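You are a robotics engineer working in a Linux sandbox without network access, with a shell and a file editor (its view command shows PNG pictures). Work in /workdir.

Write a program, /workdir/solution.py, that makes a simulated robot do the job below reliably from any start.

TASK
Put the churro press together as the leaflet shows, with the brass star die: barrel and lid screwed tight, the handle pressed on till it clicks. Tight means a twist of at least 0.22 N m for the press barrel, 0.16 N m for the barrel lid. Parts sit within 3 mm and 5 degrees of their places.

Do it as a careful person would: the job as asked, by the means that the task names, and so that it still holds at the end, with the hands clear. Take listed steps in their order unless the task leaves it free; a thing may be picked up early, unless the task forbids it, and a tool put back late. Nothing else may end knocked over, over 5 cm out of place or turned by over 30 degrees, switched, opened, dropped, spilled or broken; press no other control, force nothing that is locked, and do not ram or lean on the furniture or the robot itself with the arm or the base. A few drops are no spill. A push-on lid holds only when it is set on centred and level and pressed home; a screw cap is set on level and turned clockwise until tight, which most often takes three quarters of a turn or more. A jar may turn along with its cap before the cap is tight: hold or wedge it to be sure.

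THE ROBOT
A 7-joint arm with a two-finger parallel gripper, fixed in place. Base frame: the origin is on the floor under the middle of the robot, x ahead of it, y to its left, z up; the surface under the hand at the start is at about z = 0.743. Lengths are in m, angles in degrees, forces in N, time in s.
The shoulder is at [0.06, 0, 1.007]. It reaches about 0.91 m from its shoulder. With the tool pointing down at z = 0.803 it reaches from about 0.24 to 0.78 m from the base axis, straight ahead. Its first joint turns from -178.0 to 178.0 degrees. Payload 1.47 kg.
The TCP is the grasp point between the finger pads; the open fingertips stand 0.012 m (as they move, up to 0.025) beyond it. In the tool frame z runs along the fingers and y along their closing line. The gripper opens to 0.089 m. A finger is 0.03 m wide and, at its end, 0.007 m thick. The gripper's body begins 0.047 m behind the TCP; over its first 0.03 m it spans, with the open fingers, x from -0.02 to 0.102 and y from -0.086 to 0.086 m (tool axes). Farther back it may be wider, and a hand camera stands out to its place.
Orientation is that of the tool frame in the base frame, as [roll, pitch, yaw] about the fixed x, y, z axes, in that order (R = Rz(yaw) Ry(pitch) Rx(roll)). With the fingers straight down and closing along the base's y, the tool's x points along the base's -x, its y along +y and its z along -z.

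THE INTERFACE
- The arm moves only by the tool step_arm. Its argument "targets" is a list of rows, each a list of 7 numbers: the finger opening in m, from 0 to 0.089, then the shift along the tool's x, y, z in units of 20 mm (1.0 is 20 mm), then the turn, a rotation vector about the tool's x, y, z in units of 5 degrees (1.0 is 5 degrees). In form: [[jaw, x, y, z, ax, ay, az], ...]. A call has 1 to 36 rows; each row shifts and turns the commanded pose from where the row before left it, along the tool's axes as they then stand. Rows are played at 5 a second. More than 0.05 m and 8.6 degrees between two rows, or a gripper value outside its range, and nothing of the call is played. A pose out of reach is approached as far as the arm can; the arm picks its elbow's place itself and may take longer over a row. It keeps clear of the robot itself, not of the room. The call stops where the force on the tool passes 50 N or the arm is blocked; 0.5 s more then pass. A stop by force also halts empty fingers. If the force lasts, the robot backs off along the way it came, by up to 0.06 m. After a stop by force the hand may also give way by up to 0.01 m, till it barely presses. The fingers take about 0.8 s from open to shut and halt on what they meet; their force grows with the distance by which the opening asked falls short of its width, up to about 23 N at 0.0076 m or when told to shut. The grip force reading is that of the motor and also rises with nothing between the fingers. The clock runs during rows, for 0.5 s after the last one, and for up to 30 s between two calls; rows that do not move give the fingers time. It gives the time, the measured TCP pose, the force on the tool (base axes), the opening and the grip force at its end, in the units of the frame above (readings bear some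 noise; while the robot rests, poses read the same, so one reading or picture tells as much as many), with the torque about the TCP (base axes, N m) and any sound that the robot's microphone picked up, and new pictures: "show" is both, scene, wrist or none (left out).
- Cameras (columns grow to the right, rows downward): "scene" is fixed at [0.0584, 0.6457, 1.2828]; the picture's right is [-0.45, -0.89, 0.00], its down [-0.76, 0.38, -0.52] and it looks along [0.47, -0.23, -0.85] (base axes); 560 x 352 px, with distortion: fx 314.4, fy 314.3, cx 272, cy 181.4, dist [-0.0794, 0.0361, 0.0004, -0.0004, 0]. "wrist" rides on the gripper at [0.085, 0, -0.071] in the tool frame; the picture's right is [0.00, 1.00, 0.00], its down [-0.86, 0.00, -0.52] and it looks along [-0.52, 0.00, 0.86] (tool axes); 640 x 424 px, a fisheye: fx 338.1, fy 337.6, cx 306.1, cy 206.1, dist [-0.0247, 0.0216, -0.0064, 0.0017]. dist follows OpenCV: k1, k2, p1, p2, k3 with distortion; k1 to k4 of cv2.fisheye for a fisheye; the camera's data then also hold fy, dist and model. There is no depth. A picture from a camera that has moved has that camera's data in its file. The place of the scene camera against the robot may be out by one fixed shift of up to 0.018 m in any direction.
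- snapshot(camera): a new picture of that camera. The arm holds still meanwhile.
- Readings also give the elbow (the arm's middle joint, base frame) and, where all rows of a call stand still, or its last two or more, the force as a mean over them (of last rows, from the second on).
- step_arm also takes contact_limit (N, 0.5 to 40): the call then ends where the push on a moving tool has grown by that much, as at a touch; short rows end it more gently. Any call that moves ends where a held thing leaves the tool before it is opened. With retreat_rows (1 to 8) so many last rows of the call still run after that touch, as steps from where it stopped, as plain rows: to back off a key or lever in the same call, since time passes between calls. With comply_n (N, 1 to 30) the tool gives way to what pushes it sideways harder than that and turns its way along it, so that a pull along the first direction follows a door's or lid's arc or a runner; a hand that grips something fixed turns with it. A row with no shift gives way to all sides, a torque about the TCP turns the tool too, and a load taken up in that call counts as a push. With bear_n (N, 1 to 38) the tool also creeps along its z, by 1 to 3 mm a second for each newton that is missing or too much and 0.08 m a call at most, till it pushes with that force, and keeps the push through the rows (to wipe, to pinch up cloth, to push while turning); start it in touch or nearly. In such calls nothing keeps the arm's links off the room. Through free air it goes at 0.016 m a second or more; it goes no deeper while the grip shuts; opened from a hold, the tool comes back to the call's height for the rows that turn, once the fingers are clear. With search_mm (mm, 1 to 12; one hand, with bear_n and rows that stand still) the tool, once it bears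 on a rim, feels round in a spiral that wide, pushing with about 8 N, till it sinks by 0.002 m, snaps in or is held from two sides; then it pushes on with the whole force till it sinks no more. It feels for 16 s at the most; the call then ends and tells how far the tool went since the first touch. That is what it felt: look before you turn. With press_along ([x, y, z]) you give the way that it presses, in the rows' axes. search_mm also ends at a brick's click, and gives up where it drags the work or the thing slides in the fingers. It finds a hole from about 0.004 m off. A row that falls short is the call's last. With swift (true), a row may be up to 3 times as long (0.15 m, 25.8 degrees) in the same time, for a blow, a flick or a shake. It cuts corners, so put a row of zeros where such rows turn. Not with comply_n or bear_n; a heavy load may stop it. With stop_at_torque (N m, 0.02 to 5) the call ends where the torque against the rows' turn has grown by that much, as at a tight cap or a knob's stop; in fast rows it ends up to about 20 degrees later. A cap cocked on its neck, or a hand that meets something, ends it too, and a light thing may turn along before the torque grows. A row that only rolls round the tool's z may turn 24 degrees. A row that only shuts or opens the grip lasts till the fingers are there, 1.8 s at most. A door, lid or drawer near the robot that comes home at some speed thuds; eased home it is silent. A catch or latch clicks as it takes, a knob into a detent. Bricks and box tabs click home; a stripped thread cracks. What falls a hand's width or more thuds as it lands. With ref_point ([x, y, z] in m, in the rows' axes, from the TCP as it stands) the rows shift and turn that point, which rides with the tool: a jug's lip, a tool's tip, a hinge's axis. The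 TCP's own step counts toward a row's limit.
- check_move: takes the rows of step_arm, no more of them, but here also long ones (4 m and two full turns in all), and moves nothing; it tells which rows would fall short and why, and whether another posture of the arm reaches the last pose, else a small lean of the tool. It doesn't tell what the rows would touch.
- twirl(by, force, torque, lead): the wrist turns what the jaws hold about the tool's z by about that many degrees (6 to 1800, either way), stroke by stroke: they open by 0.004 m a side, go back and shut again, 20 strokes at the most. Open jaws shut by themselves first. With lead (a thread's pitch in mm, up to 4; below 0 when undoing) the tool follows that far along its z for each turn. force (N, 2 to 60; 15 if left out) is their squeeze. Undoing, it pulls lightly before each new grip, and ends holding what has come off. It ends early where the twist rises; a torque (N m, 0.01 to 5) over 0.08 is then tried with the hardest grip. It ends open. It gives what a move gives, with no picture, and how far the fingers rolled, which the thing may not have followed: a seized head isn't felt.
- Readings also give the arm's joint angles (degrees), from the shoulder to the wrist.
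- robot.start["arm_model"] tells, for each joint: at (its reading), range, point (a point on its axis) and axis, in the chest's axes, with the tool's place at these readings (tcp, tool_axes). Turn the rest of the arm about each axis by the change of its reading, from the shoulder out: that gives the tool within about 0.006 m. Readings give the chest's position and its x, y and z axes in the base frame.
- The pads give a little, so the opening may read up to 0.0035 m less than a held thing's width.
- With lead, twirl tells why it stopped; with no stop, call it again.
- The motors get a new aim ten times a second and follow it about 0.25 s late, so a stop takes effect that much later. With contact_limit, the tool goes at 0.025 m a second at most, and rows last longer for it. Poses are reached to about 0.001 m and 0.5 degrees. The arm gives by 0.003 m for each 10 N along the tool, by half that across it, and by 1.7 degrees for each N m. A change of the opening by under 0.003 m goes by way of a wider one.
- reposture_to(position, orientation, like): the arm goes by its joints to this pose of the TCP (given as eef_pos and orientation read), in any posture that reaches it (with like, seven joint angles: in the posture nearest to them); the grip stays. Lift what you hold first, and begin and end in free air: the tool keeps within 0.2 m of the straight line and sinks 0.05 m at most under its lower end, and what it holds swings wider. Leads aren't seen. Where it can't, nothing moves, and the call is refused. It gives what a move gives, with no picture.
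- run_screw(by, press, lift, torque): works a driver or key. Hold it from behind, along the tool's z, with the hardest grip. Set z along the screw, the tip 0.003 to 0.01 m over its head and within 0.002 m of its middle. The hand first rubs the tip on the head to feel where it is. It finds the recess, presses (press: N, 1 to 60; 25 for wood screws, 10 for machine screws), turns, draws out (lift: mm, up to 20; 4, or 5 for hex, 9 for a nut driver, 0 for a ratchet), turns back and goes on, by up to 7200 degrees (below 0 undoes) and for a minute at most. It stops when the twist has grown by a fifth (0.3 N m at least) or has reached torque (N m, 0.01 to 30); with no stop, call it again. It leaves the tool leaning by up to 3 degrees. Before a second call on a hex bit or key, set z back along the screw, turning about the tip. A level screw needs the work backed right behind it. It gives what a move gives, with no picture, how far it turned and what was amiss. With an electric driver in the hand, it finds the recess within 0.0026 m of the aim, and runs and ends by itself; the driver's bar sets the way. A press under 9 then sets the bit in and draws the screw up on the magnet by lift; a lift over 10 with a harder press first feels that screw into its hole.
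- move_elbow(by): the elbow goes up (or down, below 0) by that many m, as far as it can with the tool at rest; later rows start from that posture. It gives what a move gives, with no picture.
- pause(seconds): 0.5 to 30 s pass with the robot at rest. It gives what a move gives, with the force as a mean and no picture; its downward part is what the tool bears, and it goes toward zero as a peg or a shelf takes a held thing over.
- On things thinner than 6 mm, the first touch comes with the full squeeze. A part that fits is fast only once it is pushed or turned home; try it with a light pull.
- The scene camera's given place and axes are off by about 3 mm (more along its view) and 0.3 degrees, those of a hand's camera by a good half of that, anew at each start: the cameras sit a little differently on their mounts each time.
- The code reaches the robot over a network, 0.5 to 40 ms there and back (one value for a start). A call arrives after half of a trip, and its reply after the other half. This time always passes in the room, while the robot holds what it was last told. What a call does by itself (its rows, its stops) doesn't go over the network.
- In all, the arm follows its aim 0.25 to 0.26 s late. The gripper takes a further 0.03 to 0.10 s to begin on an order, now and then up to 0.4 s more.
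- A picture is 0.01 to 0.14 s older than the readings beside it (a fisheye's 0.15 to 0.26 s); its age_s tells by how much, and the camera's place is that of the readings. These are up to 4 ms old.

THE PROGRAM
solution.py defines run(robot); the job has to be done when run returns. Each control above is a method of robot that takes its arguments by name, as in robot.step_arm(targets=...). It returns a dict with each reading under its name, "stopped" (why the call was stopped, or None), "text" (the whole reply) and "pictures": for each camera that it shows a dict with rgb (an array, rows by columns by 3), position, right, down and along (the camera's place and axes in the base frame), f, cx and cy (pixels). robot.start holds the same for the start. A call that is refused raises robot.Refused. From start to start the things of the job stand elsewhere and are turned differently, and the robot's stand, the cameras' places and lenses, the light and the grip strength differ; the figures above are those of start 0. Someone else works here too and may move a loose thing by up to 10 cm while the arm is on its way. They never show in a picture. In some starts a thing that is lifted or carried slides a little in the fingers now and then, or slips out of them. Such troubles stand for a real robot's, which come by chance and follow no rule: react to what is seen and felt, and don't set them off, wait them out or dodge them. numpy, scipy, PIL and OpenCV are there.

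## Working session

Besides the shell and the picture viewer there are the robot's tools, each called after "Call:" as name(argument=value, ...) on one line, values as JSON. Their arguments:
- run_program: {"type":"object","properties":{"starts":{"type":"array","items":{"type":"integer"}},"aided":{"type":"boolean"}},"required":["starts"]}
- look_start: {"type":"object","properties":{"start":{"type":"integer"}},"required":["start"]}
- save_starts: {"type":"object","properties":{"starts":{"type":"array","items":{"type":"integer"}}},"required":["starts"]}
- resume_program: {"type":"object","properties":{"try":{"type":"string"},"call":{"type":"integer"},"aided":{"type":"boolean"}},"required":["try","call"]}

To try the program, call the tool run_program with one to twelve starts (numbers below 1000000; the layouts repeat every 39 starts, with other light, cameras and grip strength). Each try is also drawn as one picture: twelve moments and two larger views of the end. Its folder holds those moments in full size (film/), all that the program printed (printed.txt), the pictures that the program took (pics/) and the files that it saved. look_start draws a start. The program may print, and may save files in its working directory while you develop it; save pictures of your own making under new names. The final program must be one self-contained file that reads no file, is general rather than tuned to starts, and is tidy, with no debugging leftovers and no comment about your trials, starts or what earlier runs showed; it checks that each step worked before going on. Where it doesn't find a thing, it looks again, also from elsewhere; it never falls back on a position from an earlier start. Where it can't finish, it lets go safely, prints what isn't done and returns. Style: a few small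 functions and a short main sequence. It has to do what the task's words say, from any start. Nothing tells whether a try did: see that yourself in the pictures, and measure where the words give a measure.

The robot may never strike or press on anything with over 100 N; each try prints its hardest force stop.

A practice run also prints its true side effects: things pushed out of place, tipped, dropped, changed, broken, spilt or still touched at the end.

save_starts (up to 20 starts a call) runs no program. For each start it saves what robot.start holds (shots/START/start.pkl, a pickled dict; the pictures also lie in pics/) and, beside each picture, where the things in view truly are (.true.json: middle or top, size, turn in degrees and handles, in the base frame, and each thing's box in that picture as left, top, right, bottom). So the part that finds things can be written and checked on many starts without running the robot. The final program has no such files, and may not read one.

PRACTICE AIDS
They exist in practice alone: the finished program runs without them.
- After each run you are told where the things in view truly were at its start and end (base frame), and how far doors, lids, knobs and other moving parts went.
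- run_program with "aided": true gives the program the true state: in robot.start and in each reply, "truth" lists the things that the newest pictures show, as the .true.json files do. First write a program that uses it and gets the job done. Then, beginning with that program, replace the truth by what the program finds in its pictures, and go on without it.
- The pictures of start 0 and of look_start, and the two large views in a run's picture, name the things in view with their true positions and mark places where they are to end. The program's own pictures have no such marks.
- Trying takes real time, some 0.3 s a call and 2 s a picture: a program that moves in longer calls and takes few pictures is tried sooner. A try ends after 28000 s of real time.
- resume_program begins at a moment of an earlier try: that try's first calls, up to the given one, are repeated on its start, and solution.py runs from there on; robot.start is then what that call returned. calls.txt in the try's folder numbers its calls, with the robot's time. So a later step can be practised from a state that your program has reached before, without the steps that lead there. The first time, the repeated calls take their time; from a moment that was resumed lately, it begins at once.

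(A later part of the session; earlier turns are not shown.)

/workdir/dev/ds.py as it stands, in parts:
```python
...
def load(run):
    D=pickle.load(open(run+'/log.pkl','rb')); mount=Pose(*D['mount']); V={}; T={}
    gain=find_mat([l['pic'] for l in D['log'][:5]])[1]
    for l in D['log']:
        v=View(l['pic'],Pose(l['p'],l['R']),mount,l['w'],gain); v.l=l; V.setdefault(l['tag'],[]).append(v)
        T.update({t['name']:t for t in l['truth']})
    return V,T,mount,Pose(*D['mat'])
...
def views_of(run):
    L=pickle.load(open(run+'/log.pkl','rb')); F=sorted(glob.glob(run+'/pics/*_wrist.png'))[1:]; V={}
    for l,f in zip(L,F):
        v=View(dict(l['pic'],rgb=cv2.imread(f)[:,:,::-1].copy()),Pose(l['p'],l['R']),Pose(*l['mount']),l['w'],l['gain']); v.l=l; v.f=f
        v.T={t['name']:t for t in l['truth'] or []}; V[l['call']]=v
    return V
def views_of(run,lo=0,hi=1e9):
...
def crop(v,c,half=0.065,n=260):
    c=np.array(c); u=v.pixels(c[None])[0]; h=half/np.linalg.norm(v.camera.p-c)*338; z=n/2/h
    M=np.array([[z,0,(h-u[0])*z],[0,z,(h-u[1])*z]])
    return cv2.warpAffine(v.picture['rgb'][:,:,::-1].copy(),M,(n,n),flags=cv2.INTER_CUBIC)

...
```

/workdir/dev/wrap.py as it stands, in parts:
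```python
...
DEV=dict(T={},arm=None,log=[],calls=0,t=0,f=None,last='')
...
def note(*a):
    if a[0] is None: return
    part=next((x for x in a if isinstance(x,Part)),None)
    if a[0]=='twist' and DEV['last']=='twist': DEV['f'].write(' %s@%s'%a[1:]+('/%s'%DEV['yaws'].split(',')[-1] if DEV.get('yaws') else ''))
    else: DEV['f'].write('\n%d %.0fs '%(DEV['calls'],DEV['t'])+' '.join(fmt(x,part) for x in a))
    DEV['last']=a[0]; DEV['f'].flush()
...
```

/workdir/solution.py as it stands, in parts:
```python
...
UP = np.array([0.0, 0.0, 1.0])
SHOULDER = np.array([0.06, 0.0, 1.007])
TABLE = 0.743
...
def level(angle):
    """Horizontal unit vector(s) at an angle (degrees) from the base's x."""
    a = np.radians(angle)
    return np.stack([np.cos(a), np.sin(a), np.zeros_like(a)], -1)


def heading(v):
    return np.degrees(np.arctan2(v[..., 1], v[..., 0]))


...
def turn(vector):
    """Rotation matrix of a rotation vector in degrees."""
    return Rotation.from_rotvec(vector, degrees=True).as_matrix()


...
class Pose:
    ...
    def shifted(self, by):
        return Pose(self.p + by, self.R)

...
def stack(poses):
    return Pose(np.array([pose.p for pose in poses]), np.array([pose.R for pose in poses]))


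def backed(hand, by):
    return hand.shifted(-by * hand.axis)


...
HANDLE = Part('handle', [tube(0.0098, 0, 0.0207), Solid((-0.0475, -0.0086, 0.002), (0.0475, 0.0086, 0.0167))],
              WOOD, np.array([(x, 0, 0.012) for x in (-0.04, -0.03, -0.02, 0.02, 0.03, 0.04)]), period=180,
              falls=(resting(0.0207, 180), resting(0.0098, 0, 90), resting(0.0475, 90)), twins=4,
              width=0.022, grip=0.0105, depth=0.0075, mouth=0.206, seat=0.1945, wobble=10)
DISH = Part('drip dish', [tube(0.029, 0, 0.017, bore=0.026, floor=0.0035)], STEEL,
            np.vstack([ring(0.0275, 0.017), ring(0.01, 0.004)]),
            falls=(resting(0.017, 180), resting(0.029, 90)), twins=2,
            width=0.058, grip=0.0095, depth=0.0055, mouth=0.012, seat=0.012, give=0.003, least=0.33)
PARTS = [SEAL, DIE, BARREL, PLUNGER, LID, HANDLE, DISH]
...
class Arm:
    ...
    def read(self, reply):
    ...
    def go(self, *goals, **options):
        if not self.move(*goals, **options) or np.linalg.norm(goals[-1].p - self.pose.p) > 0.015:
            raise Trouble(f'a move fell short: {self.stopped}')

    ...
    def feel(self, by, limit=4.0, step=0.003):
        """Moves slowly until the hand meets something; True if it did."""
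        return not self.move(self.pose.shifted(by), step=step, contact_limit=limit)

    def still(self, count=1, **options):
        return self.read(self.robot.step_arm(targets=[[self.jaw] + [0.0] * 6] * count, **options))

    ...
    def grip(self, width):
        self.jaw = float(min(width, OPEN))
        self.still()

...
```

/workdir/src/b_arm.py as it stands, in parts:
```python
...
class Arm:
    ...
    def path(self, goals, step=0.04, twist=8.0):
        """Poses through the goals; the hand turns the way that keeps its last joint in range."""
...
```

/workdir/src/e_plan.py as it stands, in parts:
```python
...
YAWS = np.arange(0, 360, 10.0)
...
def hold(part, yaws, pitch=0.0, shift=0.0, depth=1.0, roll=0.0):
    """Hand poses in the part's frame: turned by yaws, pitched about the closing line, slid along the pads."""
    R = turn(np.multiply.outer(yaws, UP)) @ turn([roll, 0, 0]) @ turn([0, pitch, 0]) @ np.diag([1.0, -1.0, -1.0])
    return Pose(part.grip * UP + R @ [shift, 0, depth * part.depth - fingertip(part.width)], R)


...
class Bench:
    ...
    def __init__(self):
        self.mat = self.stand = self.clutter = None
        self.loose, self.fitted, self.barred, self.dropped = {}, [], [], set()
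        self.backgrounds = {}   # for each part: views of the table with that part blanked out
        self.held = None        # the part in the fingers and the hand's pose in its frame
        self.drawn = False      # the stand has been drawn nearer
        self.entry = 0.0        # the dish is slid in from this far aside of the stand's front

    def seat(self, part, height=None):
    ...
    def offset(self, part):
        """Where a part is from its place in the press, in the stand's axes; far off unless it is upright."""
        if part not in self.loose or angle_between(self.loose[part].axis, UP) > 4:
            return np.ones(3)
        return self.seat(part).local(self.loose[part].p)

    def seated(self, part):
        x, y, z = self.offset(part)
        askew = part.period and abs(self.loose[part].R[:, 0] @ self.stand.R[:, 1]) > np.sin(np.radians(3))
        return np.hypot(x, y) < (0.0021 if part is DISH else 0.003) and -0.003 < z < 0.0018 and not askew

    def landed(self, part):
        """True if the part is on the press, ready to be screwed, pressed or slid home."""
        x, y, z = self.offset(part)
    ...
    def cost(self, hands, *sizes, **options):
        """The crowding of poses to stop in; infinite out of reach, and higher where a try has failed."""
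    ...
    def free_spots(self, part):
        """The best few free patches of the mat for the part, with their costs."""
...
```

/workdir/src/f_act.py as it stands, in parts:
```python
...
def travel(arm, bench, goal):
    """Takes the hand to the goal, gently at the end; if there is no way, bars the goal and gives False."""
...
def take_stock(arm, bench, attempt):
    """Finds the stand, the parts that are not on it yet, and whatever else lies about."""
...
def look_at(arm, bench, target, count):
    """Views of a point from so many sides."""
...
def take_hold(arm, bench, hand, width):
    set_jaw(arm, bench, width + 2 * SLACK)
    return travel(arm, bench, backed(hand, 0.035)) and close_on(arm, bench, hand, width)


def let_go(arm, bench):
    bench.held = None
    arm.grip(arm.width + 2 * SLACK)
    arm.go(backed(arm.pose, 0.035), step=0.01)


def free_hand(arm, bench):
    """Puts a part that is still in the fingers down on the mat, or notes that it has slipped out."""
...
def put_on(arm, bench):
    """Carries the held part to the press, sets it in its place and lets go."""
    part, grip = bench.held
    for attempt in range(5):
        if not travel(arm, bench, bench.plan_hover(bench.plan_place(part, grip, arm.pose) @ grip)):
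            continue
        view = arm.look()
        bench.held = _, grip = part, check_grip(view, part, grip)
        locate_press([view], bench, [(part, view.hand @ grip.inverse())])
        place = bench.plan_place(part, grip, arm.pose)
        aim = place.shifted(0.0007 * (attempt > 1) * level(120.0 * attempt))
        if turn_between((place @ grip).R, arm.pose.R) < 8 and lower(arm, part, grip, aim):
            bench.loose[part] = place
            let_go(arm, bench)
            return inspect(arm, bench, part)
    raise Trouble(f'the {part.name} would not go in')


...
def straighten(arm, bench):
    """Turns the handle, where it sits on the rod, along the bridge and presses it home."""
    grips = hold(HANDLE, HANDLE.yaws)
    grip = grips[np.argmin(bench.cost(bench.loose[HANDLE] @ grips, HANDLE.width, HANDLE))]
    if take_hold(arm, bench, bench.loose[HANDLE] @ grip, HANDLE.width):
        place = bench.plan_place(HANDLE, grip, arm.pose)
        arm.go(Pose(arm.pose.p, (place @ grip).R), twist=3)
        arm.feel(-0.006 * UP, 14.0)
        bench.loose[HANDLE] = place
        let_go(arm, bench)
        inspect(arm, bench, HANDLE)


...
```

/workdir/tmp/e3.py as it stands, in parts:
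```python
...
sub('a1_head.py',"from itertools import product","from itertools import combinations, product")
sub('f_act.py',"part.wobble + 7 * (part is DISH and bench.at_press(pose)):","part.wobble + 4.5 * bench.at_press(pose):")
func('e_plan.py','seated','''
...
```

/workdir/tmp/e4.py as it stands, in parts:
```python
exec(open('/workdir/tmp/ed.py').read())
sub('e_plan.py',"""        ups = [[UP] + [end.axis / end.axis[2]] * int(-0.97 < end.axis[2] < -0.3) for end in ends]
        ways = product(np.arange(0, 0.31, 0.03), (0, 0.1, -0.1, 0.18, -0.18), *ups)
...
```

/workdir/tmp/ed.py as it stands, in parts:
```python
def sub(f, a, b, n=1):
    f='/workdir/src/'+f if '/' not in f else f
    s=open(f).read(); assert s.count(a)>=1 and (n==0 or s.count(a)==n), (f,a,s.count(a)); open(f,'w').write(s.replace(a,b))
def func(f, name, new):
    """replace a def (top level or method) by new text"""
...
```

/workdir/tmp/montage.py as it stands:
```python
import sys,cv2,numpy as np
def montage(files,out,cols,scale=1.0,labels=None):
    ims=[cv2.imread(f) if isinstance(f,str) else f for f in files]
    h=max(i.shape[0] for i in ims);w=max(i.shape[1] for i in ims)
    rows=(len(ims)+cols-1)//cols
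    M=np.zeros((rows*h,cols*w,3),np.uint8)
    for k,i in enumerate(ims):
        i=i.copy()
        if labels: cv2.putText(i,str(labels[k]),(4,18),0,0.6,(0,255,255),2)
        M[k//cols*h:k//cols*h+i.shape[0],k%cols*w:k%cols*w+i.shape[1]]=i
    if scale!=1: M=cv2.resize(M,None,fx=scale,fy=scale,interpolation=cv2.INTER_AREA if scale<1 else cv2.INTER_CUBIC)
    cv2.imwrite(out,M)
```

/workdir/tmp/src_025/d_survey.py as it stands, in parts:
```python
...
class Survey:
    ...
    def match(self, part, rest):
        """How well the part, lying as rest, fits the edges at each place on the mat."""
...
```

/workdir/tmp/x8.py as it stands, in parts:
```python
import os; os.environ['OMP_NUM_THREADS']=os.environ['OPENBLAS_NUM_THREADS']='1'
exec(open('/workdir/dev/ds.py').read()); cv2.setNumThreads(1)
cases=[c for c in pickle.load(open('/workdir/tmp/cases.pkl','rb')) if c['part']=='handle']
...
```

```bash
cd /workdir && ls runs/026_start27 | head; grep -vE ' (press|searched) ' runs/026_start27/notes.txt | grep -E "handle|TROUBLE|STOP|heard" | cut -c1-175 | head -48; echo; grep -E "handle" runs/026_start28/notes.txt | cut -c1-150 | head -14
```

```text
notes.txt
pics
printed.txt
solution.py
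16 16s found handle 0.6056 [0.3892 0.2882 0.7380 t1.2 y67.2] err(-1.0 1.2 -4.5) T t0 y67.0
34 51s TROUBLE the stand is not where it was
52 78s refound handle 0.624 [0.3888 0.2881 0.7367 t0.3 y67.0] err(-1.2 1.1 -5.8) T t0 y67.0
353 467s STOP row 11: the held thing left the tool [0.112, 0.625, 1.031]
353 467s TROUBLE a move fell short: row 11: the held thing left the tool
369 481s refound handle 0.6464 [0.3903 0.2862 0.7415 t0.9 y67.4] err(0.1 -0.8 -1.0) T t0 y67.0
410 550s TROUBLE the plunger has to be stood up first
434 583s refound handle 0.666 [0.3904 0.2861 0.7424 t2.3 y67.7] err(0.0 -0.9 -0.1) T t0 y67.0
473 646s TROUBLE the plunger has to be stood up first
497 681s refound handle 0.6285 [0.3905 0.2862 0.7426 t2.0 y67.3] err(0.1 -0.7 0.1) T t0 y67.0
677 953s located handle 0.4829 [0.3903 0.2869 0.7426 t0.0 y67.1] err(0.3 -0.1 0.1) T t0 y67.0
677 953s plan handle 0.1 0
683 959s located handle 0.4768 [0.3902 0.2868 0.7427 t0.0 y67.2] err(0.2 -0.2 0.2) T t0 y67.0
698 975s STOP row 8: the held thing left the tool [0.392, 0.288, 0.889]
698 975s TROUBLE a move fell short: row 8: the held thing left the tool
704 986s truth wooden handle [0.39, 0.287, 0.753] -> [0.372, 0.294, 0.754] tilt 90
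716 996s refound handle 0.4895 [0.3727 0.2912 0.7440 t2.1 y57.9] err(0.7 -2.5 0.5) T t90 y58.0
727 1025s located handle 0.4809 [0.3727 0.2922 0.7443 t0.0 y57.5] err(0.7 -1.8 0.8) T t90 y58.0
727 1025s twin handle 87.66 [0.3727 0.2922 0.7443 t0.0 y57.5] err(0.7 -1.8 0.8) T t90 y58.0
727 1025s twin handle 30.48 [0.3643 0.2974 0.7558 t93.8 y57.7] err(1.1 -2.2 1.1) T t90 y58.0
727 1025s twin handle 29.49 [0.3726 0.2927 0.7633 t177.0 y57.5] err(0.8 -1.8 -1.2) T t90 y58.0
727 1025s twin handle 50.06 [0.3801 0.2875 0.7546 t86.2 y57.7] err(-0.7 -0.9 1.3) T t90 y58.0
727 1025s plan handle 2.5 0
733 1036s located handle 0.4705 [0.3726 0.2922 0.7446 t0.0 y57.8] err(0.6 -1.8 1.1) T t90 y58.0
755 1059s located handle 0.4659 [0.3727 0.2925 0.7439 t0.0 y57.6] err(0.7 -1.5 0.4) T t90 y58.0
755 1059s twin handle 104.7 [0.3727 0.2925 0.7439 t0.0 y57.6] err(0.7 -1.5 0.4) T t90 y58.0
755 1059s twin handle 40.06 [0.3657 0.2968 0.7530 t92.8 y57.8] err(2.6 -2.8 -1.5) T t90 y58.0
755 1059s twin handle 38.85 [0.3731 0.2924 0.7630 t177.0 y57.8] err(0.6 -1.5 -1.5) T t90 y58.0
755 1059s twin handle 56.66 [0.3815 0.2868 0.7523 t87.5 y57.7] err(0.6 -1.6 -1.3) T t90 y58.0
755 1059s plan handle 9.7 15
761 1072s located handle 0.4391 [0.3730 0.2926 0.7442 t0.0 y57.8] err(1.0 -1.4 0.7) T t90 y58.0
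782 1096s held handle 0.4195 [0.3730 0.5673 0.9669 t2.1 y135.0] err(0.7 0.5 1.4) T t90 y135.0 (-0.0 0.5 1.0)
791 1105s lowered handle 0.01298 (0.4 -0.3 0.4) row 4: contact
793 1123s lowered handle 0.01309 (0.0 -0.1 1.6) row 3: contact
799 1128s held handle 0.4663 [0.3717 0.5679 0.9798 t2.0 y134.8] err(1.0 1.6 2.3) T t90 y135.0 (0.5 0.1 -1.6)
808 1137s lowered handle 0.01446 (0.2 -0.8 1.4) row 4: contact
810 1155s lowered handle 0.01446 (0.8 -0.8 1.2) row 3: contact
815 1159s held handle 0.4645 [0.3721 0.5676 0.9783 t0.2 y135.2] err(0.1 1.6 2.8) T t90 y135.0 (0.1 0.0 -0.1)
824 1168s lowered handle 0.01444 (0.2 0.4 1.5) row 4: contact
826 1186s lowered handle 0.01464 (0.3 0.7 0.5) row 3: contact
831 1190s held handle 0.4414 [0.3732 0.5667 0.9785 t0.7 y135.1] err(0.2 1.9 3.0) T t90 y135.0 (-0.1 -0.0 -0.2)
840 1199s lowered handle 0.01468 (-1.1 -0.4 1.1) row 4: contact
842 1218s lowered handle 0.01479 (0.2 -0.5 1.5) row 3: contact
847 1221s held handle 0.4794 [0.3722 0.5667 0.9786 t0.3 y135.3] err(0.3 1.6 2.1) T t90 y135.0 (0.1 -0.0 0.2)
856 1230s lowered handle 0.01452 (-0.9 -1.2 0.4) row 4: contact
858 1248s lowered handle 0.01441 (0.3 0.6 1.7) row 3: contact
858 1248s TROUBLE the handle would not go in
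858 1248s rest handle 3.622 [0.2101 0.4309 0.7430 t0.0 y0.0] err(-161.9 -134.1 -233.5) T t90 y135.0

16 16s found handle 0.5399 [0.5046 0.4678 0.7415 t4.1 y113.5] err(1.0 0.4 -1.0) T t0 y-66.0
448 600s truth wooden handle [0.503, 0.467, 0.753] -> [0.494, 0.372, 0.753] tilt 0
448 600s located handle 0 [0.5030 0.4645 0.7404 t0.0 y113.5] err(9.0 92.5 -2.1) T t0 y-60.0
448 600s TROUBLE the handle is not where it was
466 622s refound handle 0.4391 [0.4928 0.3712 0.7626 t172.5 y-60.8] err(0.1 -0.3 -0.8) T t0 y-60.0
477 654s located handle 0.4452 [0.4930 0.3711 0.7618 t175.8 y-60.6] err(-0.3 -0.5 -1.7) T t0 y-60.0
477 654s twin handle 46.18 [0.4930 0.3711 0.7618 t175.9 y-60.6] err(-0.3 -0.6 -1.7) T t0 y-60.0
477 654s twin handle 38.83 [0.4850 0.3664 0.7502 t83.5 y-60.5] err(0.0 -0.5 -1.6) T t0 y-60.0
477 654s twin handle 96.04 [0.4935 0.3714 0.7430 t0.0 y-60.6] err(-0.5 -0.6 0.5) T t0 y-60.0
477 654s twin handle 34.15 [0.5011 0.3757 0.7523 t96.7 y-60.5] err(-2.0 -1.5 -1.9) T t0 y-60.0
477 654s plan handle 0.2 0
483 664s located handle 0.4735 [0.4934 0.3715 0.7430 t0.0 y-60.6] err(-0.6 -0.5 0.5) T t0 y-60.0
505 688s held handle 0.5153 [0.3694 0.4038 0.9804 t1.2 y-60.3] err(0.2 -0.1 0.9) T t0 y-60.0 (0.5 -0.1 -0.8)
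514 697s lowered handle 0.0004619 (0.4 -0.9 -0.2) row 7: contact
```

```bash
cd /workdir && ls runs/026_start27/pics | wc -l; ls runs/026_start27/pics | sed -n '1,8p'; cat runs/026_start27/printed.txt | tail; tail -3 runs/026_start27/notes.txt | cut -c1-150; cat runs/026_start27/pics/$(ls runs/026_start27/pics | grep json | sed -n 20p) | head -c 900
```

```text
270
000_scene.json
000_scene.png
000_wrist.json
000_wrist.png
005_wrist.json
005_wrist.png
008_wrist.json
008_wrist.png
Taking stock again: the stand is not where it was
Taking stock again: a move fell short: stopped in row 11: the held thing left the tool; the commanded pose is now the measured one
Taking stock again: the plunger has to be stood up first
Taking stock again: the plunger has to be stood up first
Taking stock again: a move fell short: stopped in row 8: the held thing left the tool; the commanded pose is now the measured one
Taking stock again: the handle would not go in
Taking stock again: the handle would not go in
Taking stock again: a move fell short: stopped in row 22: the held thing left the tool; the commanded pose is now the measured one
1147 1733s held handle 0.5483 [0.3726 0.5675 0.9793 t0.4 y135.1] err(-1.4 -0.5 2.8) T t90 y135.0 (0.0 -0.0 -0.0)
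1147 1733s press 0.5361 [0.3722 0.5670 0.7430 t0.0 y-44.6] err(-0.5 0.3) y-45.0
1156 1742s lowered handle 0.01475 (0.2 -0.1 0.2) row 4: contact
{"position": [0.4123, 0.2978, 0.889], "right": [-0.5017, -0.8651, -0.0032], "down": [-0.7427, 0.4288, 0.5145], "along": [-0.4436, 0.2605, -0.8575], "f": 338.1, "cx": 306.1, "cy": 206.1, "fy": 337.6, "dist": [-0.0247, 0.0216, -0.0064, 0.0017], "model": "fisheye", "age_s": 0.238}
```

```bash
cd /workdir && cat > tmp/x9.py <<'E'
import cv2,glob,os,numpy as np
F=[f for f in sorted(glob.glob('/workdir/runs/026_start27/pics/*_wrist.png'),key=lambda f:int(os.path.basename(f).split('_')[0])) if 720<=int(os.path.basename(f).split('_')[0])<=785]
print([os.path.basename(f) for f in F])
ims=[cv2.resize(cv2.imread(f)[120:360,170:450],None,fx=1.6,fy=1.6,interpolation=cv2.INTER_CUBIC) for f in F][:8]
ims+=[ims[0]*0]*(8-len(ims))
cv2.imwrite('/workdir/tmp/a.png',np.vstack([np.hstack(ims[:4]),np.hstack(ims[4:])]))
E
python tmp/x9.py
```

```text
['722_wrist.png', '727_wrist.png', '734_wrist.png', '755_wrist.png', '758_wrist.png', '761_wrist.png', '764_wrist.png', '767_wrist.png', '774_wrist.png', '779_wrist.png', '785_wrist.png']
```

View /workdir/tmp/a.png

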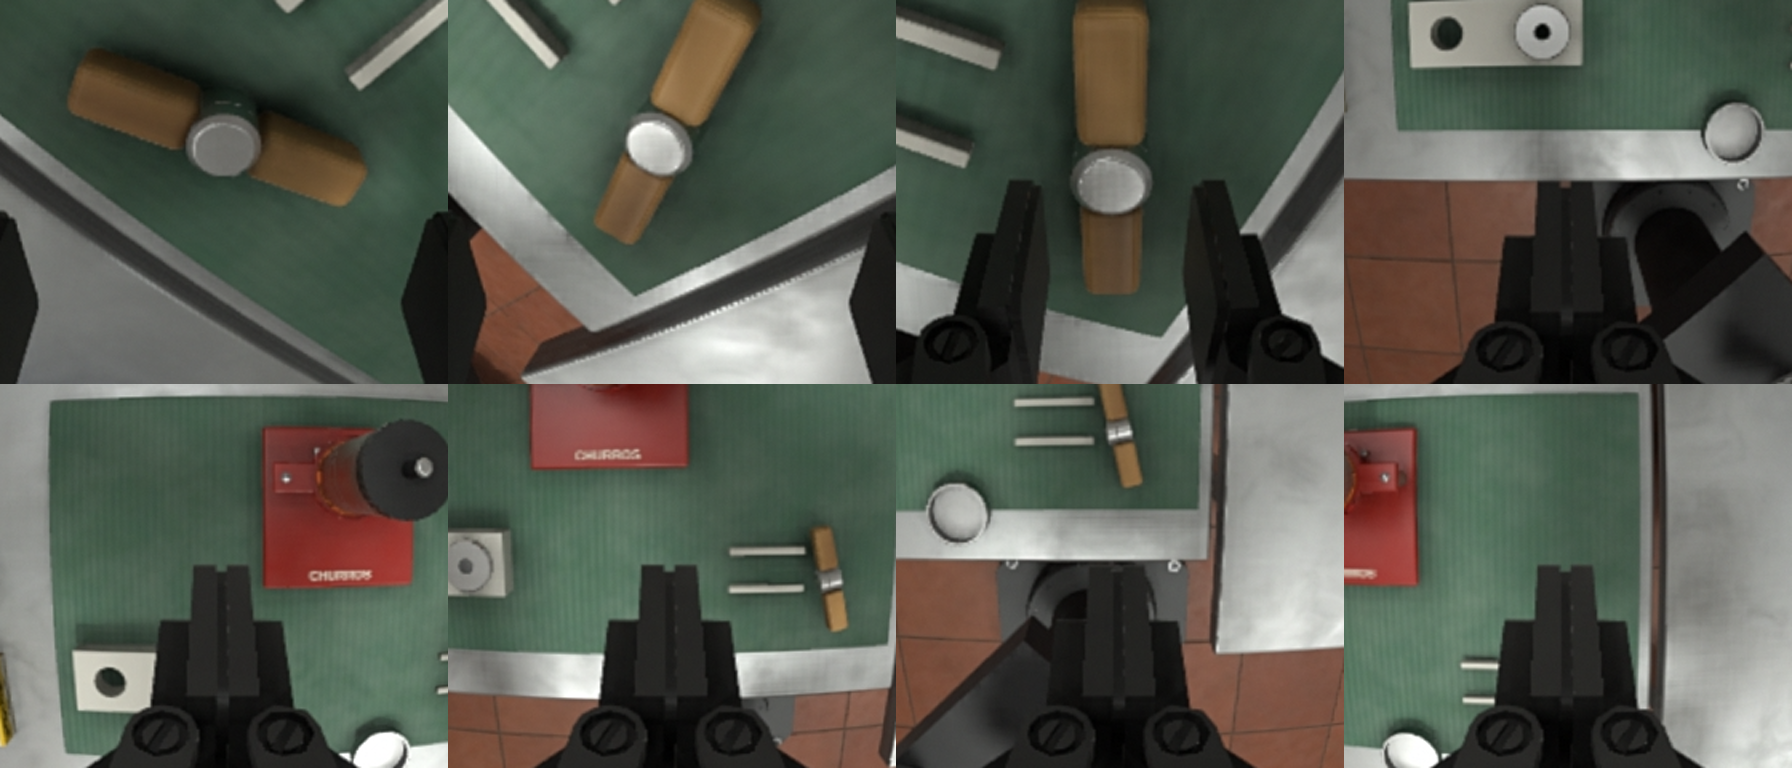

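```bash
cd /workdir && sed -i 's/720<=/780<=/; s/<=785/<=880/' tmp/x9.py && python tmp/x9.py
```

```text
['785_wrist.png', '802_wrist.png', '807_wrist.png', '814_wrist.png', '835_wrist.png', '853_wrist.png', '869_wrist.png']
```

View /workdir/tmp/a.png

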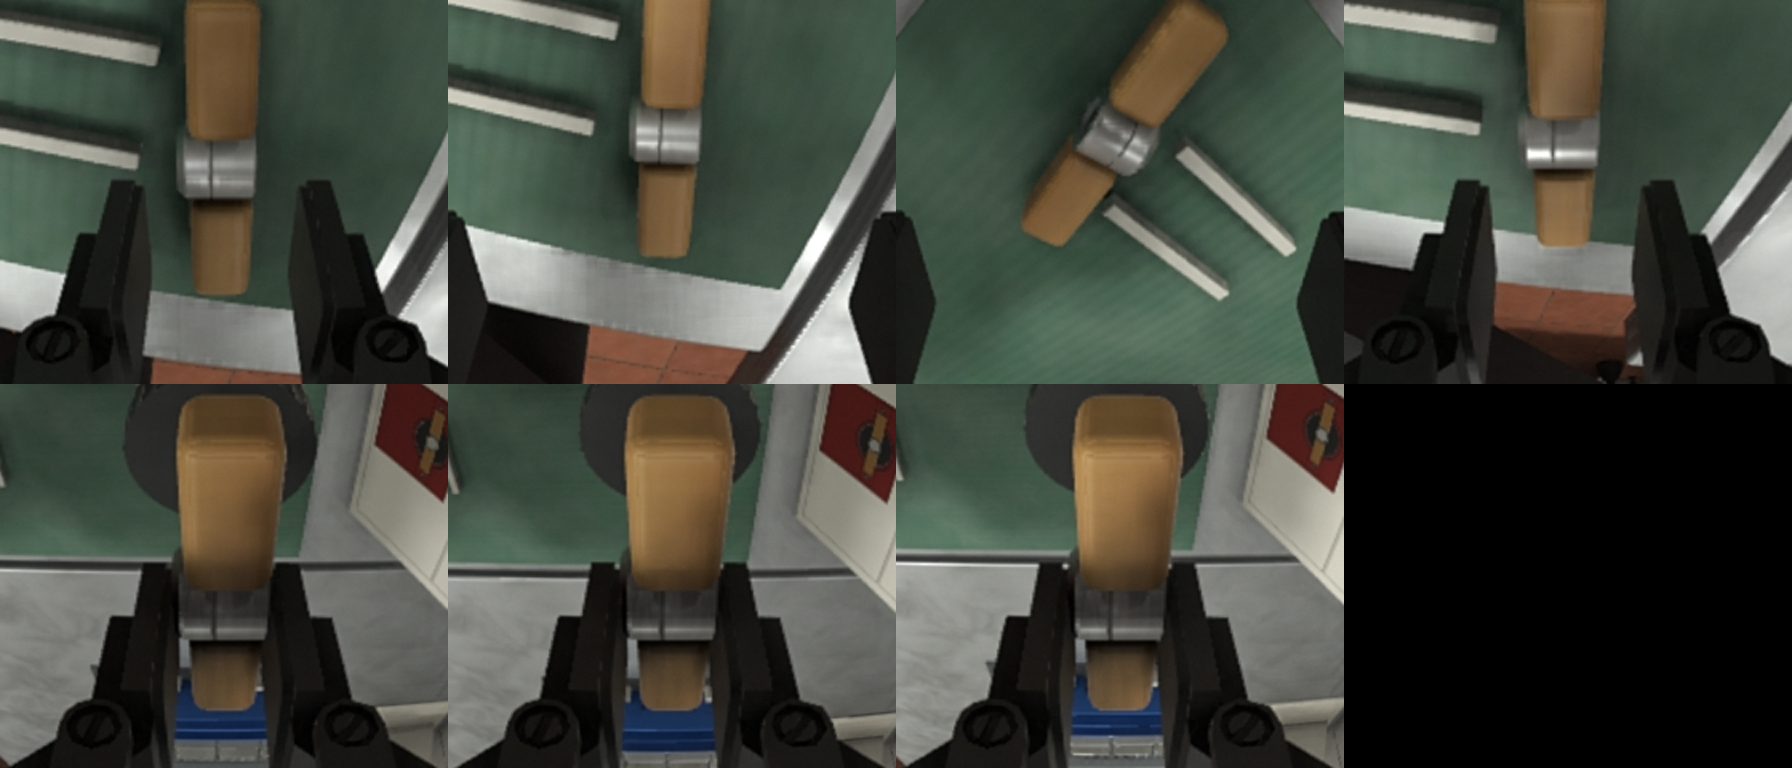

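```bash
cd /workdir && cat > tmp/e5.py <<'E'
exec(open('/workdir/tmp/ed.py').read())
sub('e_plan.py',"""        self.drawn = False      # the stand has been drawn nearer
""","""        self.drawn = False      # the stand has been drawn nearer
        self.pressed = False    # the handle has been pressed home
""")
func('e_plan.py','seated','''
    def seated(self, part):
        x, y, z = self.offset(part)
        if np.hypot(x, y) > (0.0021 if part is DISH else 0.003) or not -0.003 < z < 0.0018:
            return False
        return part is not HANDLE or (self.pressed and abs(self.loose[part].R[:, 0] @ self.stand.R[:, 1]) < 0.05)
''')
sub('f_act.py',"""            bench.loose[part] = place
            let_go(arm, bench)
            return inspect""","""            bench.loose[part], bench.pressed = place, bench.pressed or part is HANDLE
            let_go(arm, bench)
            return inspect""")
sub('f_act.py',"        bench.loose[HANDLE] = place\n","        bench.loose[HANDLE], bench.pressed = place, True\n")
E
python tmp/e5.py; cat > dev/roll.py <<'E'

# ================= dev: roll the handle over and take views of it
def true_handle():
    t=DEV['T']['wooden handle']; return t,Pose(np.array([*t['centre'][:2],t['centre'][2]-0.0105]),turn(t['yaw']*UP))
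def roll_handle(arm,bench,sign=1,lean=58):
    t,pose=true_handle(); bench.loose[HANDLE]=pose
    grips=hold(HANDLE,HANDLE.yaws); grip=grips[np.argmin(bench.cost(pose@grips,0.022,HANDLE))]
    if not take_hold(arm,bench,pose@grip,0.022): return False
    bench.held=HANDLE,grip; arm.feel(0.03*UP,15.0,0.008)
    spots,c=bench.free_spots(HANDLE)
    P=stack([Pose(s+0.032*UP-R@(0.0105*UP),R) for s in spots for R in [turn(y*UP)@turn([sign*lean,0,0]) for y in YAWS]])
    H=P@grip; cost=bench.cost(H,0.022,HANDLE)+np.repeat(c,len(YAWS))+10*(H.axis*level(heading(H.p-SHOULDER))).sum(-1).clip(None,0)*-1
    for i in np.argsort(cost)[:4]:
        if travel(arm,bench,H[i]): break
    else: return False
    bench.held=None; arm.grip(0.05); arm.still(4); bench.loose[HANDLE]=Pose(P[i].p*[1,1,0]+TABLE*UP,turn(heading(P[i].R[:,0])*UP))
    arm.go(backed(arm.pose,0.04).shifted(0.02*UP),step=0.01); note('ROLLED',HANDLE,P[i])
    return True
E
cat > dev/rolldata.py <<'E'
def draw_nearer(arm,bench):
    for k in range(5):
        try:
            look_at(arm,bench,bench.loose[HANDLE].p+0.01*UP,1)
            t,pose=true_handle(); bench.loose[HANDLE]=pose
            look_at(arm,bench,np.array(t['centre']),4); note('DATA',k,t['tilt'],t['yaw'])
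            if k<4: roll_handle(arm,bench)
        except Trouble as e: note('TROUBLE',e); free_hand(arm,bench); take_stock(arm,bench,0); bench.loose[HANDLE]=true_handle()[1]
    bench.fitted=list(PARTS)
E
cat src/*.py dev/wrap.py dev/roll.py dev/rolldata.py > solution.py; python -c "import ast;ast.parse(open('/workdir/solution.py').read())"
```

```text
(no output)
```

Call:
run_program(starts=[0,1,5,7,10,19,28,33], aided=true)

```text
start 0: the program ran to its end; ended at 371 s after 279 calls; force stops 0; side effects: none; picture: runs/027_start0/film.png
truly, at the start (base frame, m): churro press stand middle [0.359, 0.443, 0.776], turned -46.0 degrees; barrel seal middle [0.318, 0.302, 0.75], turned -54.0 degrees; star die middle [0.053, 0.429, 0.758], turned 117.0 degrees; press plunger middle [0.171, 0.699, 0.806], turned -155.0 degrees; drip dish middle [0.158, 0.329, 0.751], turned -65.0 degrees; press barrel middle [0.209, 0.405, 0.798], turned -139.0 degrees; barrel lid middle [0.448, 0.316, 0.754], turned 5.0 degrees; wooden handle middle [0.305, 0.194, 0.753], turned 121.0 degrees; round die middle [0.162, 0.459, 0.763], turned -45.0 degrees; scourer pack middle [-0.011, 0.59, 0.757], turned 48.0 degrees; descaler tub middle [0.068, 0.673, 0.76], turned -39.0 degrees; churro press leaflet middle [0.489, 0.707, 0.873], turned -44.0 degrees
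truly, at the end (base frame, m): churro press stand middle [0.359, 0.443, 0.776], turned -46.0 degrees; barrel seal middle [0.318, 0.302, 0.75], turned -54.0 degrees; star die middle [0.053, 0.429, 0.758], turned 117.0 degrees; press plunger middle [0.171, 0.699, 0.806], turned -155.0 degrees; drip dish middle [0.158, 0.329, 0.751], turned -65.0 degrees; press barrel middle [0.209, 0.405, 0.798], turned -139.0 degrees; barrel lid middle [0.448, 0.316, 0.754], turned 5.0 degrees; wooden handle middle [0.181, 0.55, 0.753], turned 70.0 degrees; round die middle [0.162, 0.459, 0.763], turned -45.0 degrees; descaler tub middle [0.068, 0.673, 0.76], turned -39.0 degrees; scourer pack middle [-0.011, 0.59, 0.757], turned 48.0 degrees; test strip pack middle [0.006, 0.735, 0.752], turned 46.0 degrees; tablet pack middle [-0.078, 0.65, 0.758], turned 43.0 degrees; rinse aid bottle middle [0.081, 0.802, 0.773], turned -41.0 degrees
truly, parts that move: brown carton right bottom flap turns from 90 (shut) to 0 (open) degrees: -0 at the start, -0 to -0 on the way, -0 at the end; brown carton right top flap turns from 90 (shut) to 0 (open) degrees: -0 at the start, -0 to -0 on the way, -0 at the end; brown carton right wall turns from 90 (shut) to 0 (open) degrees: 2 at the start, 2 to 2 on the way, 2 at the end
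The churro press is put together.

start 1: the program ran to its end; ended at 322 s after 267 calls; force stops 0; side effects: none; picture: runs/027_start1/film.png
truly, at the start (base frame, m): churro press stand middle [0.389, 0.378, 0.776], turned 148.0 degrees; barrel seal middle [0.484, 0.259, 0.753], turned -45.0 degrees; star die middle [0.303, 0.598, 0.759], turned 177.0 degrees; press plunger middle [0.5, 0.585, 0.809], turned -20.0 degrees; drip dish middle [0.537, 0.198, 0.751], turned -50.0 degrees; press barrel middle [0.329, 0.696, 0.797], turned 116.0 degrees; barrel lid middle [0.554, 0.44, 0.754], turned -99.0 degrees; wooden handle middle [0.439, 0.197, 0.753], turned 151.0 degrees; round die middle [0.303, 0.459, 0.763], turned -45.0 degrees; scourer pack middle [0.13, 0.59, 0.757], turned 48.0 degrees; descaler tub middle [0.209, 0.673, 0.76], turned -39.0 degrees; tablet pack middle [0.063, 0.65, 0.758], turned 43.0 degrees; test strip pack middle [0.148, 0.735, 0.752], turned 46.0 degrees
truly, at the end (base frame, m): churro press stand middle [0.389, 0.378, 0.776], turned 148.0 degrees; barrel seal middle [0.484, 0.259, 0.753], turned -45.0 degrees; star die middle [0.303, 0.598, 0.759], turned 177.0 degrees; press plunger middle [0.5, 0.585, 0.809], turned -20.0 degrees; drip dish middle [0.537, 0.198, 0.751], turned -50.0 degrees; press barrel middle [0.329, 0.696, 0.797], turned 116.0 degrees; barrel lid middle [0.554, 0.44, 0.754], turned -99.0 degrees; wooden handle middle [0.572, 0.344, 0.753], turned 8.0 degrees; short divider middle [0.87, 0.147, 0.77], turned 45.0 degrees
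The churro press is put together.

start 5: the program ran to its end; ended at 432 s after 319 calls; force stops 0; side effects: none; picture: runs/027_start5/film.png
truly, at the start (base frame, m): churro press stand middle [0.366, 0.494, 0.776], turned -56.0 degrees; barrel seal middle [0.419, 0.268, 0.745], turned -22.0 degrees; star die middle [0.234, 0.276, 0.759], turned -168.0 degrees; press plunger middle [0.165, 0.704, 0.806], turned -70.0 degrees; drip dish middle [0.549, 0.325, 0.751], turned -51.0 degrees; press barrel middle [0.165, 0.347, 0.798], turned -57.0 degrees; barrel lid middle [0.347, 0.161, 0.754], turned -130.0 degrees; wooden handle middle [0.506, 0.427, 0.753], turned -36.0 degrees; round die middle [0.162, 0.459, 0.763], turned -45.0 degrees; scourer pack middle [-0.011, 0.59, 0.757], turned 48.0 degrees; descaler tub middle [0.068, 0.673, 0.76], turned -39.0 degrees; tablet pack middle [-0.078, 0.65, 0.758], turned 43.0 degrees
truly, at the end (base frame, m): churro press stand middle [0.3, 0.551, 0.776], turned -57.0 degrees; barrel seal middle [0.419, 0.268, 0.745], turned -22.0 degrees; star die middle [0.234, 0.276, 0.759], turned -168.0 degrees; press plunger middle [0.165, 0.704, 0.806], turned -70.0 degrees; drip dish middle [0.549, 0.325, 0.751], turned -51.0 degrees; press barrel middle [0.165, 0.347, 0.798], turned -57.0 degrees; barrel lid middle [0.347, 0.161, 0.754], turned -130.0 degrees; wooden handle middle [0.396, 0.33, 0.753], turned -120.0 degrees; short divider middle [0.728, 0.147, 0.77], turned 45.0 degrees
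Taking stock again: the stand is not where it was
The churro press is put together.

start 7: the program ran to its end; ended at 346 s after 272 calls; force stops 0; side effects: none; picture: runs/027_start7/film.png
truly, at the start (base frame, m): churro press stand middle [0.521, -0.228, 0.776], turned 120.0 degrees; barrel seal middle [0.297, -0.231, 0.753], turned -132.0 degrees; star die middle [0.482, 0.053, 0.759], turned -8.0 degrees; press plunger middle [0.611, -0.027, 0.809], turned 30.0 degrees; drip dish middle [0.371, -0.336, 0.751], turned 49.0 degrees; press barrel middle [0.418, -0.019, 0.798], turned -21.0 degrees; barrel lid middle [0.424, -0.461, 0.754], turned -65.0 degrees; wooden handle middle [0.292, -0.415, 0.753], turned 98.0 degrees; round die middle [0.494, -0.056, 0.763], turned -135.0 degrees; churro press leaflet middle [0.75, -0.358, 0.873], turned -134.0 degrees; descaler tub middle [0.709, 0.038, 0.76], turned -129.0 degrees; scourer pack middle [0.625, 0.117, 0.757], turned -42.0 degrees
truly, at the end (base frame, m): churro press stand middle [0.521, -0.228, 0.776], turned 120.0 degrees; barrel seal middle [0.297, -0.231, 0.753], turned -132.0 degrees; star die middle [0.482, 0.053, 0.759], turned -8.0 degrees; press plunger middle [0.611, -0.027, 0.809], turned 30.0 degrees; drip dish middle [0.371, -0.336, 0.751], turned 49.0 degrees; press barrel middle [0.418, -0.019, 0.798], turned -21.0 degrees; barrel lid middle [0.424, -0.461, 0.754], turned -65.0 degrees; wooden handle middle [0.288, -0.319, 0.753], turned 129.0 degrees; round die middle [0.494, -0.056, 0.763], turned -135.0 degrees
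The churro press is put together.

start 10: the program ran to its end; ended at 341 s after 276 calls; force stops 0; side effects: none; picture: runs/027_start10/film.png
truly, at the start (base frame, m): churro press stand middle [0.318, 0.538, 0.776], turned -39.0 degrees; barrel seal middle [0.356, 0.347, 0.745], turned -60.0 degrees; star die middle [0.11, 0.765, 0.756], turned 161.0 degrees; press plunger middle [0.152, 0.618, 0.809], turned 173.0 degrees; drip dish middle [0.246, 0.224, 0.75], turned -48.0 degrees; press barrel middle [0.447, 0.438, 0.798], turned -152.0 degrees; barrel lid middle [0.172, 0.476, 0.754], turned 148.0 degrees; wooden handle middle [0.114, 0.394, 0.753], turned 12.0 degrees; round die middle [0.091, 0.53, 0.763], turned -45.0 degrees; scourer pack middle [-0.082, 0.66, 0.757], turned 48.0 degrees; descaler tub middle [-0.003, 0.744, 0.76], turned -39.0 degrees
truly, at the end (base frame, m): churro press stand middle [0.318, 0.538, 0.776], turned -39.0 degrees; barrel seal middle [0.356, 0.347, 0.745], turned -60.0 degrees; star die middle [0.11, 0.765, 0.756], turned 161.0 degrees; press plunger middle [0.152, 0.618, 0.809], turned 173.0 degrees; drip dish middle [0.246, 0.224, 0.75], turned -48.0 degrees; press barrel middle [0.447, 0.438, 0.798], turned -152.0 degrees; barrel lid middle [0.172, 0.476, 0.754], turned 148.0 degrees; wooden handle middle [0.204, 0.398, 0.753], turned -99.0 degrees; round die middle [0.091, 0.53, 0.763], turned -45.0 degrees
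The churro press is put together.

start 19: the program ran to its end; ended at 340 s after 270 calls; force stops 0; side effects: none; picture: runs/027_start19/film.png
truly, at the start (base frame, m): churro press stand middle [0.517, 0.183, 0.776], turned -106.0 degrees; barrel seal middle [0.378, 0.031, 0.75], turned -95.0 degrees; star die middle [0.554, 0.337, 0.759], turned 12.0 degrees; press plunger middle [0.306, 0.226, 0.809], turned 7.0 degrees; drip dish middle [0.548, 0.033, 0.751], turned 67.0 degrees; press barrel middle [0.332, 0.143, 0.798], turned 166.0 degrees; barrel lid middle [0.572, -0.095, 0.754], turned -46.0 degrees; wooden handle middle [0.468, -0.031, 0.753], turned -102.0 degrees; round die middle [0.389, 0.26, 0.763], turned -90.0 degrees; descaler tub middle [0.474, 0.478, 0.76], turned -84.0 degrees; scourer pack middle [0.359, 0.475, 0.757], turned 3.0 degrees; test strip pack middle [0.474, 0.565, 0.752], turned 1.0 degrees; tablet pack middle [0.354, 0.565, 0.758], turned -2.0 degrees; rinse aid bottle middle [0.574, 0.56, 0.773], turned -86.0 degrees; churro press leaflet middle [0.779, 0.119, 0.873], turned -96.0 degrees
truly, at the end (base frame, m): churro press stand middle [0.517, 0.183, 0.776], turned -106.0 degrees; barrel seal middle [0.378, 0.031, 0.75], turned -95.0 degrees; star die middle [0.554, 0.337, 0.759], turned 12.0 degrees; press plunger middle [0.306, 0.226, 0.809], turned 7.0 degrees; drip dish middle [0.548, 0.033, 0.751], turned 67.0 degrees; press barrel middle [0.332, 0.143, 0.798], turned 166.0 degrees; barrel lid middle [0.572, -0.095, 0.754], turned -46.0 degrees; wooden handle middle [0.508, -0.055, 0.753], turned -170.0 degrees; churro press leaflet middle [0.779, 0.119, 0.873], turned -96.0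 degrees
The churro press is put together.

start 28: the program ran to its end; ended at 375 s after 274 calls; force stops 0; side effects: none; picture: runs/027_start28/film.png
truly, at the start (base frame, m): churro press stand middle [0.348, 0.392, 0.776], turned -56.0 degrees; barrel seal middle [0.374, 0.233, 0.753], turned -45.0 degrees; star die middle [0.231, 0.625, 0.759], turned 79.0 degrees; press plunger middle [0.272, 0.501, 0.809], turned -73.0 degrees; drip dish middle [0.452, 0.197, 0.751], turned -131.0 degrees; press barrel middle [0.229, 0.293, 0.798], turned -111.0 degrees; barrel lid middle [0.583, 0.318, 0.754], turned 10.0 degrees; wooden handle middle [0.503, 0.467, 0.753], turned -66.0 degrees; round die middle [0.197, 0.424, 0.763], turned -45.0 degrees; churro press leaflet middle [0.583, 0.597, 0.873], turned -45.0 degrees
truly, at the end (base frame, m): churro press stand middle [0.348, 0.392, 0.776], turned -56.0 degrees; barrel seal middle [0.374, 0.233, 0.753], turned -45.0 degrees; star die middle [0.231, 0.625, 0.759], turned 79.0 degrees; press plunger middle [0.272, 0.501, 0.809], turned -73.0 degrees; drip dish middle [0.452, 0.197, 0.751], turned -131.0 degrees; press barrel middle [0.229, 0.293, 0.798], turned -111.0 degrees; barrel lid middle [0.583, 0.318, 0.754], turned 10.0 degrees; wooden handle middle [0.492, 0.272, 0.753], turned 20.0 degrees; churro press leaflet middle [0.583, 0.597, 0.873], turned -45.0 degrees; round die middle [0.197, 0.424, 0.763], turned -45.0 degrees
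The churro press is put together.

start 33: the program ran to its end; ended at 358 s after 270 calls; force stops 0; side effects: none; picture: runs/027_start33/film.png
truly, at the start (base frame, m): churro press stand middle [0.364, 0.57, 0.776], turned -46.0 degrees; barrel seal middle [0.344, 0.405, 0.75], turned -43.0 degrees; star die middle [0.253, 0.664, 0.759], turned 150.0 degrees; press plunger middle [0.107, 0.571, 0.809], turned -22.0 degrees; drip dish middle [0.536, 0.403, 0.751], turned 119.0 degrees; press barrel middle [0.287, 0.739, 0.798], turned -56.0 degrees; barrel lid middle [0.416, 0.445, 0.754], turned -143.0 degrees; wooden handle middle [0.171, 0.468, 0.753], turned 114.0 degrees
truly, at the end (base frame, m): churro press stand middle [0.364, 0.57, 0.776], turned -46.0 degrees; barrel seal middle [0.344, 0.405, 0.75], turned -43.0 degrees; star die middle [0.253, 0.664, 0.759], turned 150.0 degrees; press plunger middle [0.107, 0.571, 0.809], turned -22.0 degrees; drip dish middle [0.536, 0.403, 0.751], turned 119.0 degrees; press barrel middle [0.287, 0.739, 0.798], turned -56.0 degrees; barrel lid middle [0.416, 0.445, 0.754], turned -143.0 degrees; wooden handle middle [0.283, 0.431, 0.753], turned -110.0 degrees; round die middle [0.197, 0.565, 0.763], turned -45.0 degrees
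The churro press is put together.
```

```bash
cd /workdir && cat > tmp/y1.py <<'E'
exec(open('/workdir/dev/ds.py').read()); import re
D=[]
for run in sorted(glob.glob('/workdir/runs/027_*')):
    calls=[l['call'] for l in pickle.load(open(run+'/log.pkl','rb'))]
    for line in open(run+'/notes.txt'):
        m=re.match(r'(\d+) \d+s DATA (\d) (\S+) (\S+)',line)
        if m: D.append((run,[k for k in calls if k<=int(m[1])][-4:],int(m[2]),float(m[3])))
pickle.dump(D,open('/workdir/tmp/roll.pkl','wb')); print([(d[0][-7:],d[2],d[3]) for d in D])
rows=[]
for run,c,k,t in D:
    vs=list(views_of(run,c[0],c[-1]).values()); T=vs[-1].T['wooden handle']
    im=np.hstack([crop(v,T['centre'],0.02,90) for v in vs]); cv2.putText(im,'%d'%t,(0,12),0,.45,(0,255,255)); rows.append(im)
rows+=[rows[0]*0]*(-len(rows)%5)
cv2.imwrite('/workdir/tmp/a.png',np.vstack([np.hstack([np.pad(r,((0,4),(0,6),(0,0))) for r in rows[i:i+5]]) for i in range(0,len(rows),5)]))
E
python tmp/y1.py
```

```text
[('_start0', 0, 0.0), ('_start0', 1, 0.0), ('_start0', 2, 0.0), ('_start0', 3, 0.0), ('_start0', 4, 0.0), ('_start1', 0, 0.0), ('_start1', 1, 0.0), ('_start1', 2, 0.0), ('_start1', 3, 0.0), ('_start1', 4, 0.0), ('start10', 0, 0.0), ('start10', 1, 0.0), ('start10', 2, 0.0), ('start10', 3, 0.0), ('start10', 4, 0.0), ('start19', 0, 0.0), ('start19', 1, 0.0), ('start19', 2, 0.0), ('start19', 3, 0.0), ('start19', 4, 0.0), ('start28', 0, 0.0), ('start28', 1, 0.0), ('start28', 2, 0.0), ('start28', 3, 0.0), ('start28', 4, 0.0), ('start33', 0, 0.0), ('start33', 1, 0.0), ('start33', 2, 0.0), ('start33', 3, 0.0), ('start33', 4, 0.0), ('_start5', 0, 0.0), ('_start5', 1, 0.0), ('_start5', 2, 0.0), ('_start5', 3, 0.0), ('_start5', 4, 0.0), ('_start7', 0, 4.0), ('_start7', 1, 0.0), ('_start7', 2, 0.0), ('_start7', 3, 0.0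), ('_start7', 4, 0.0)]
```

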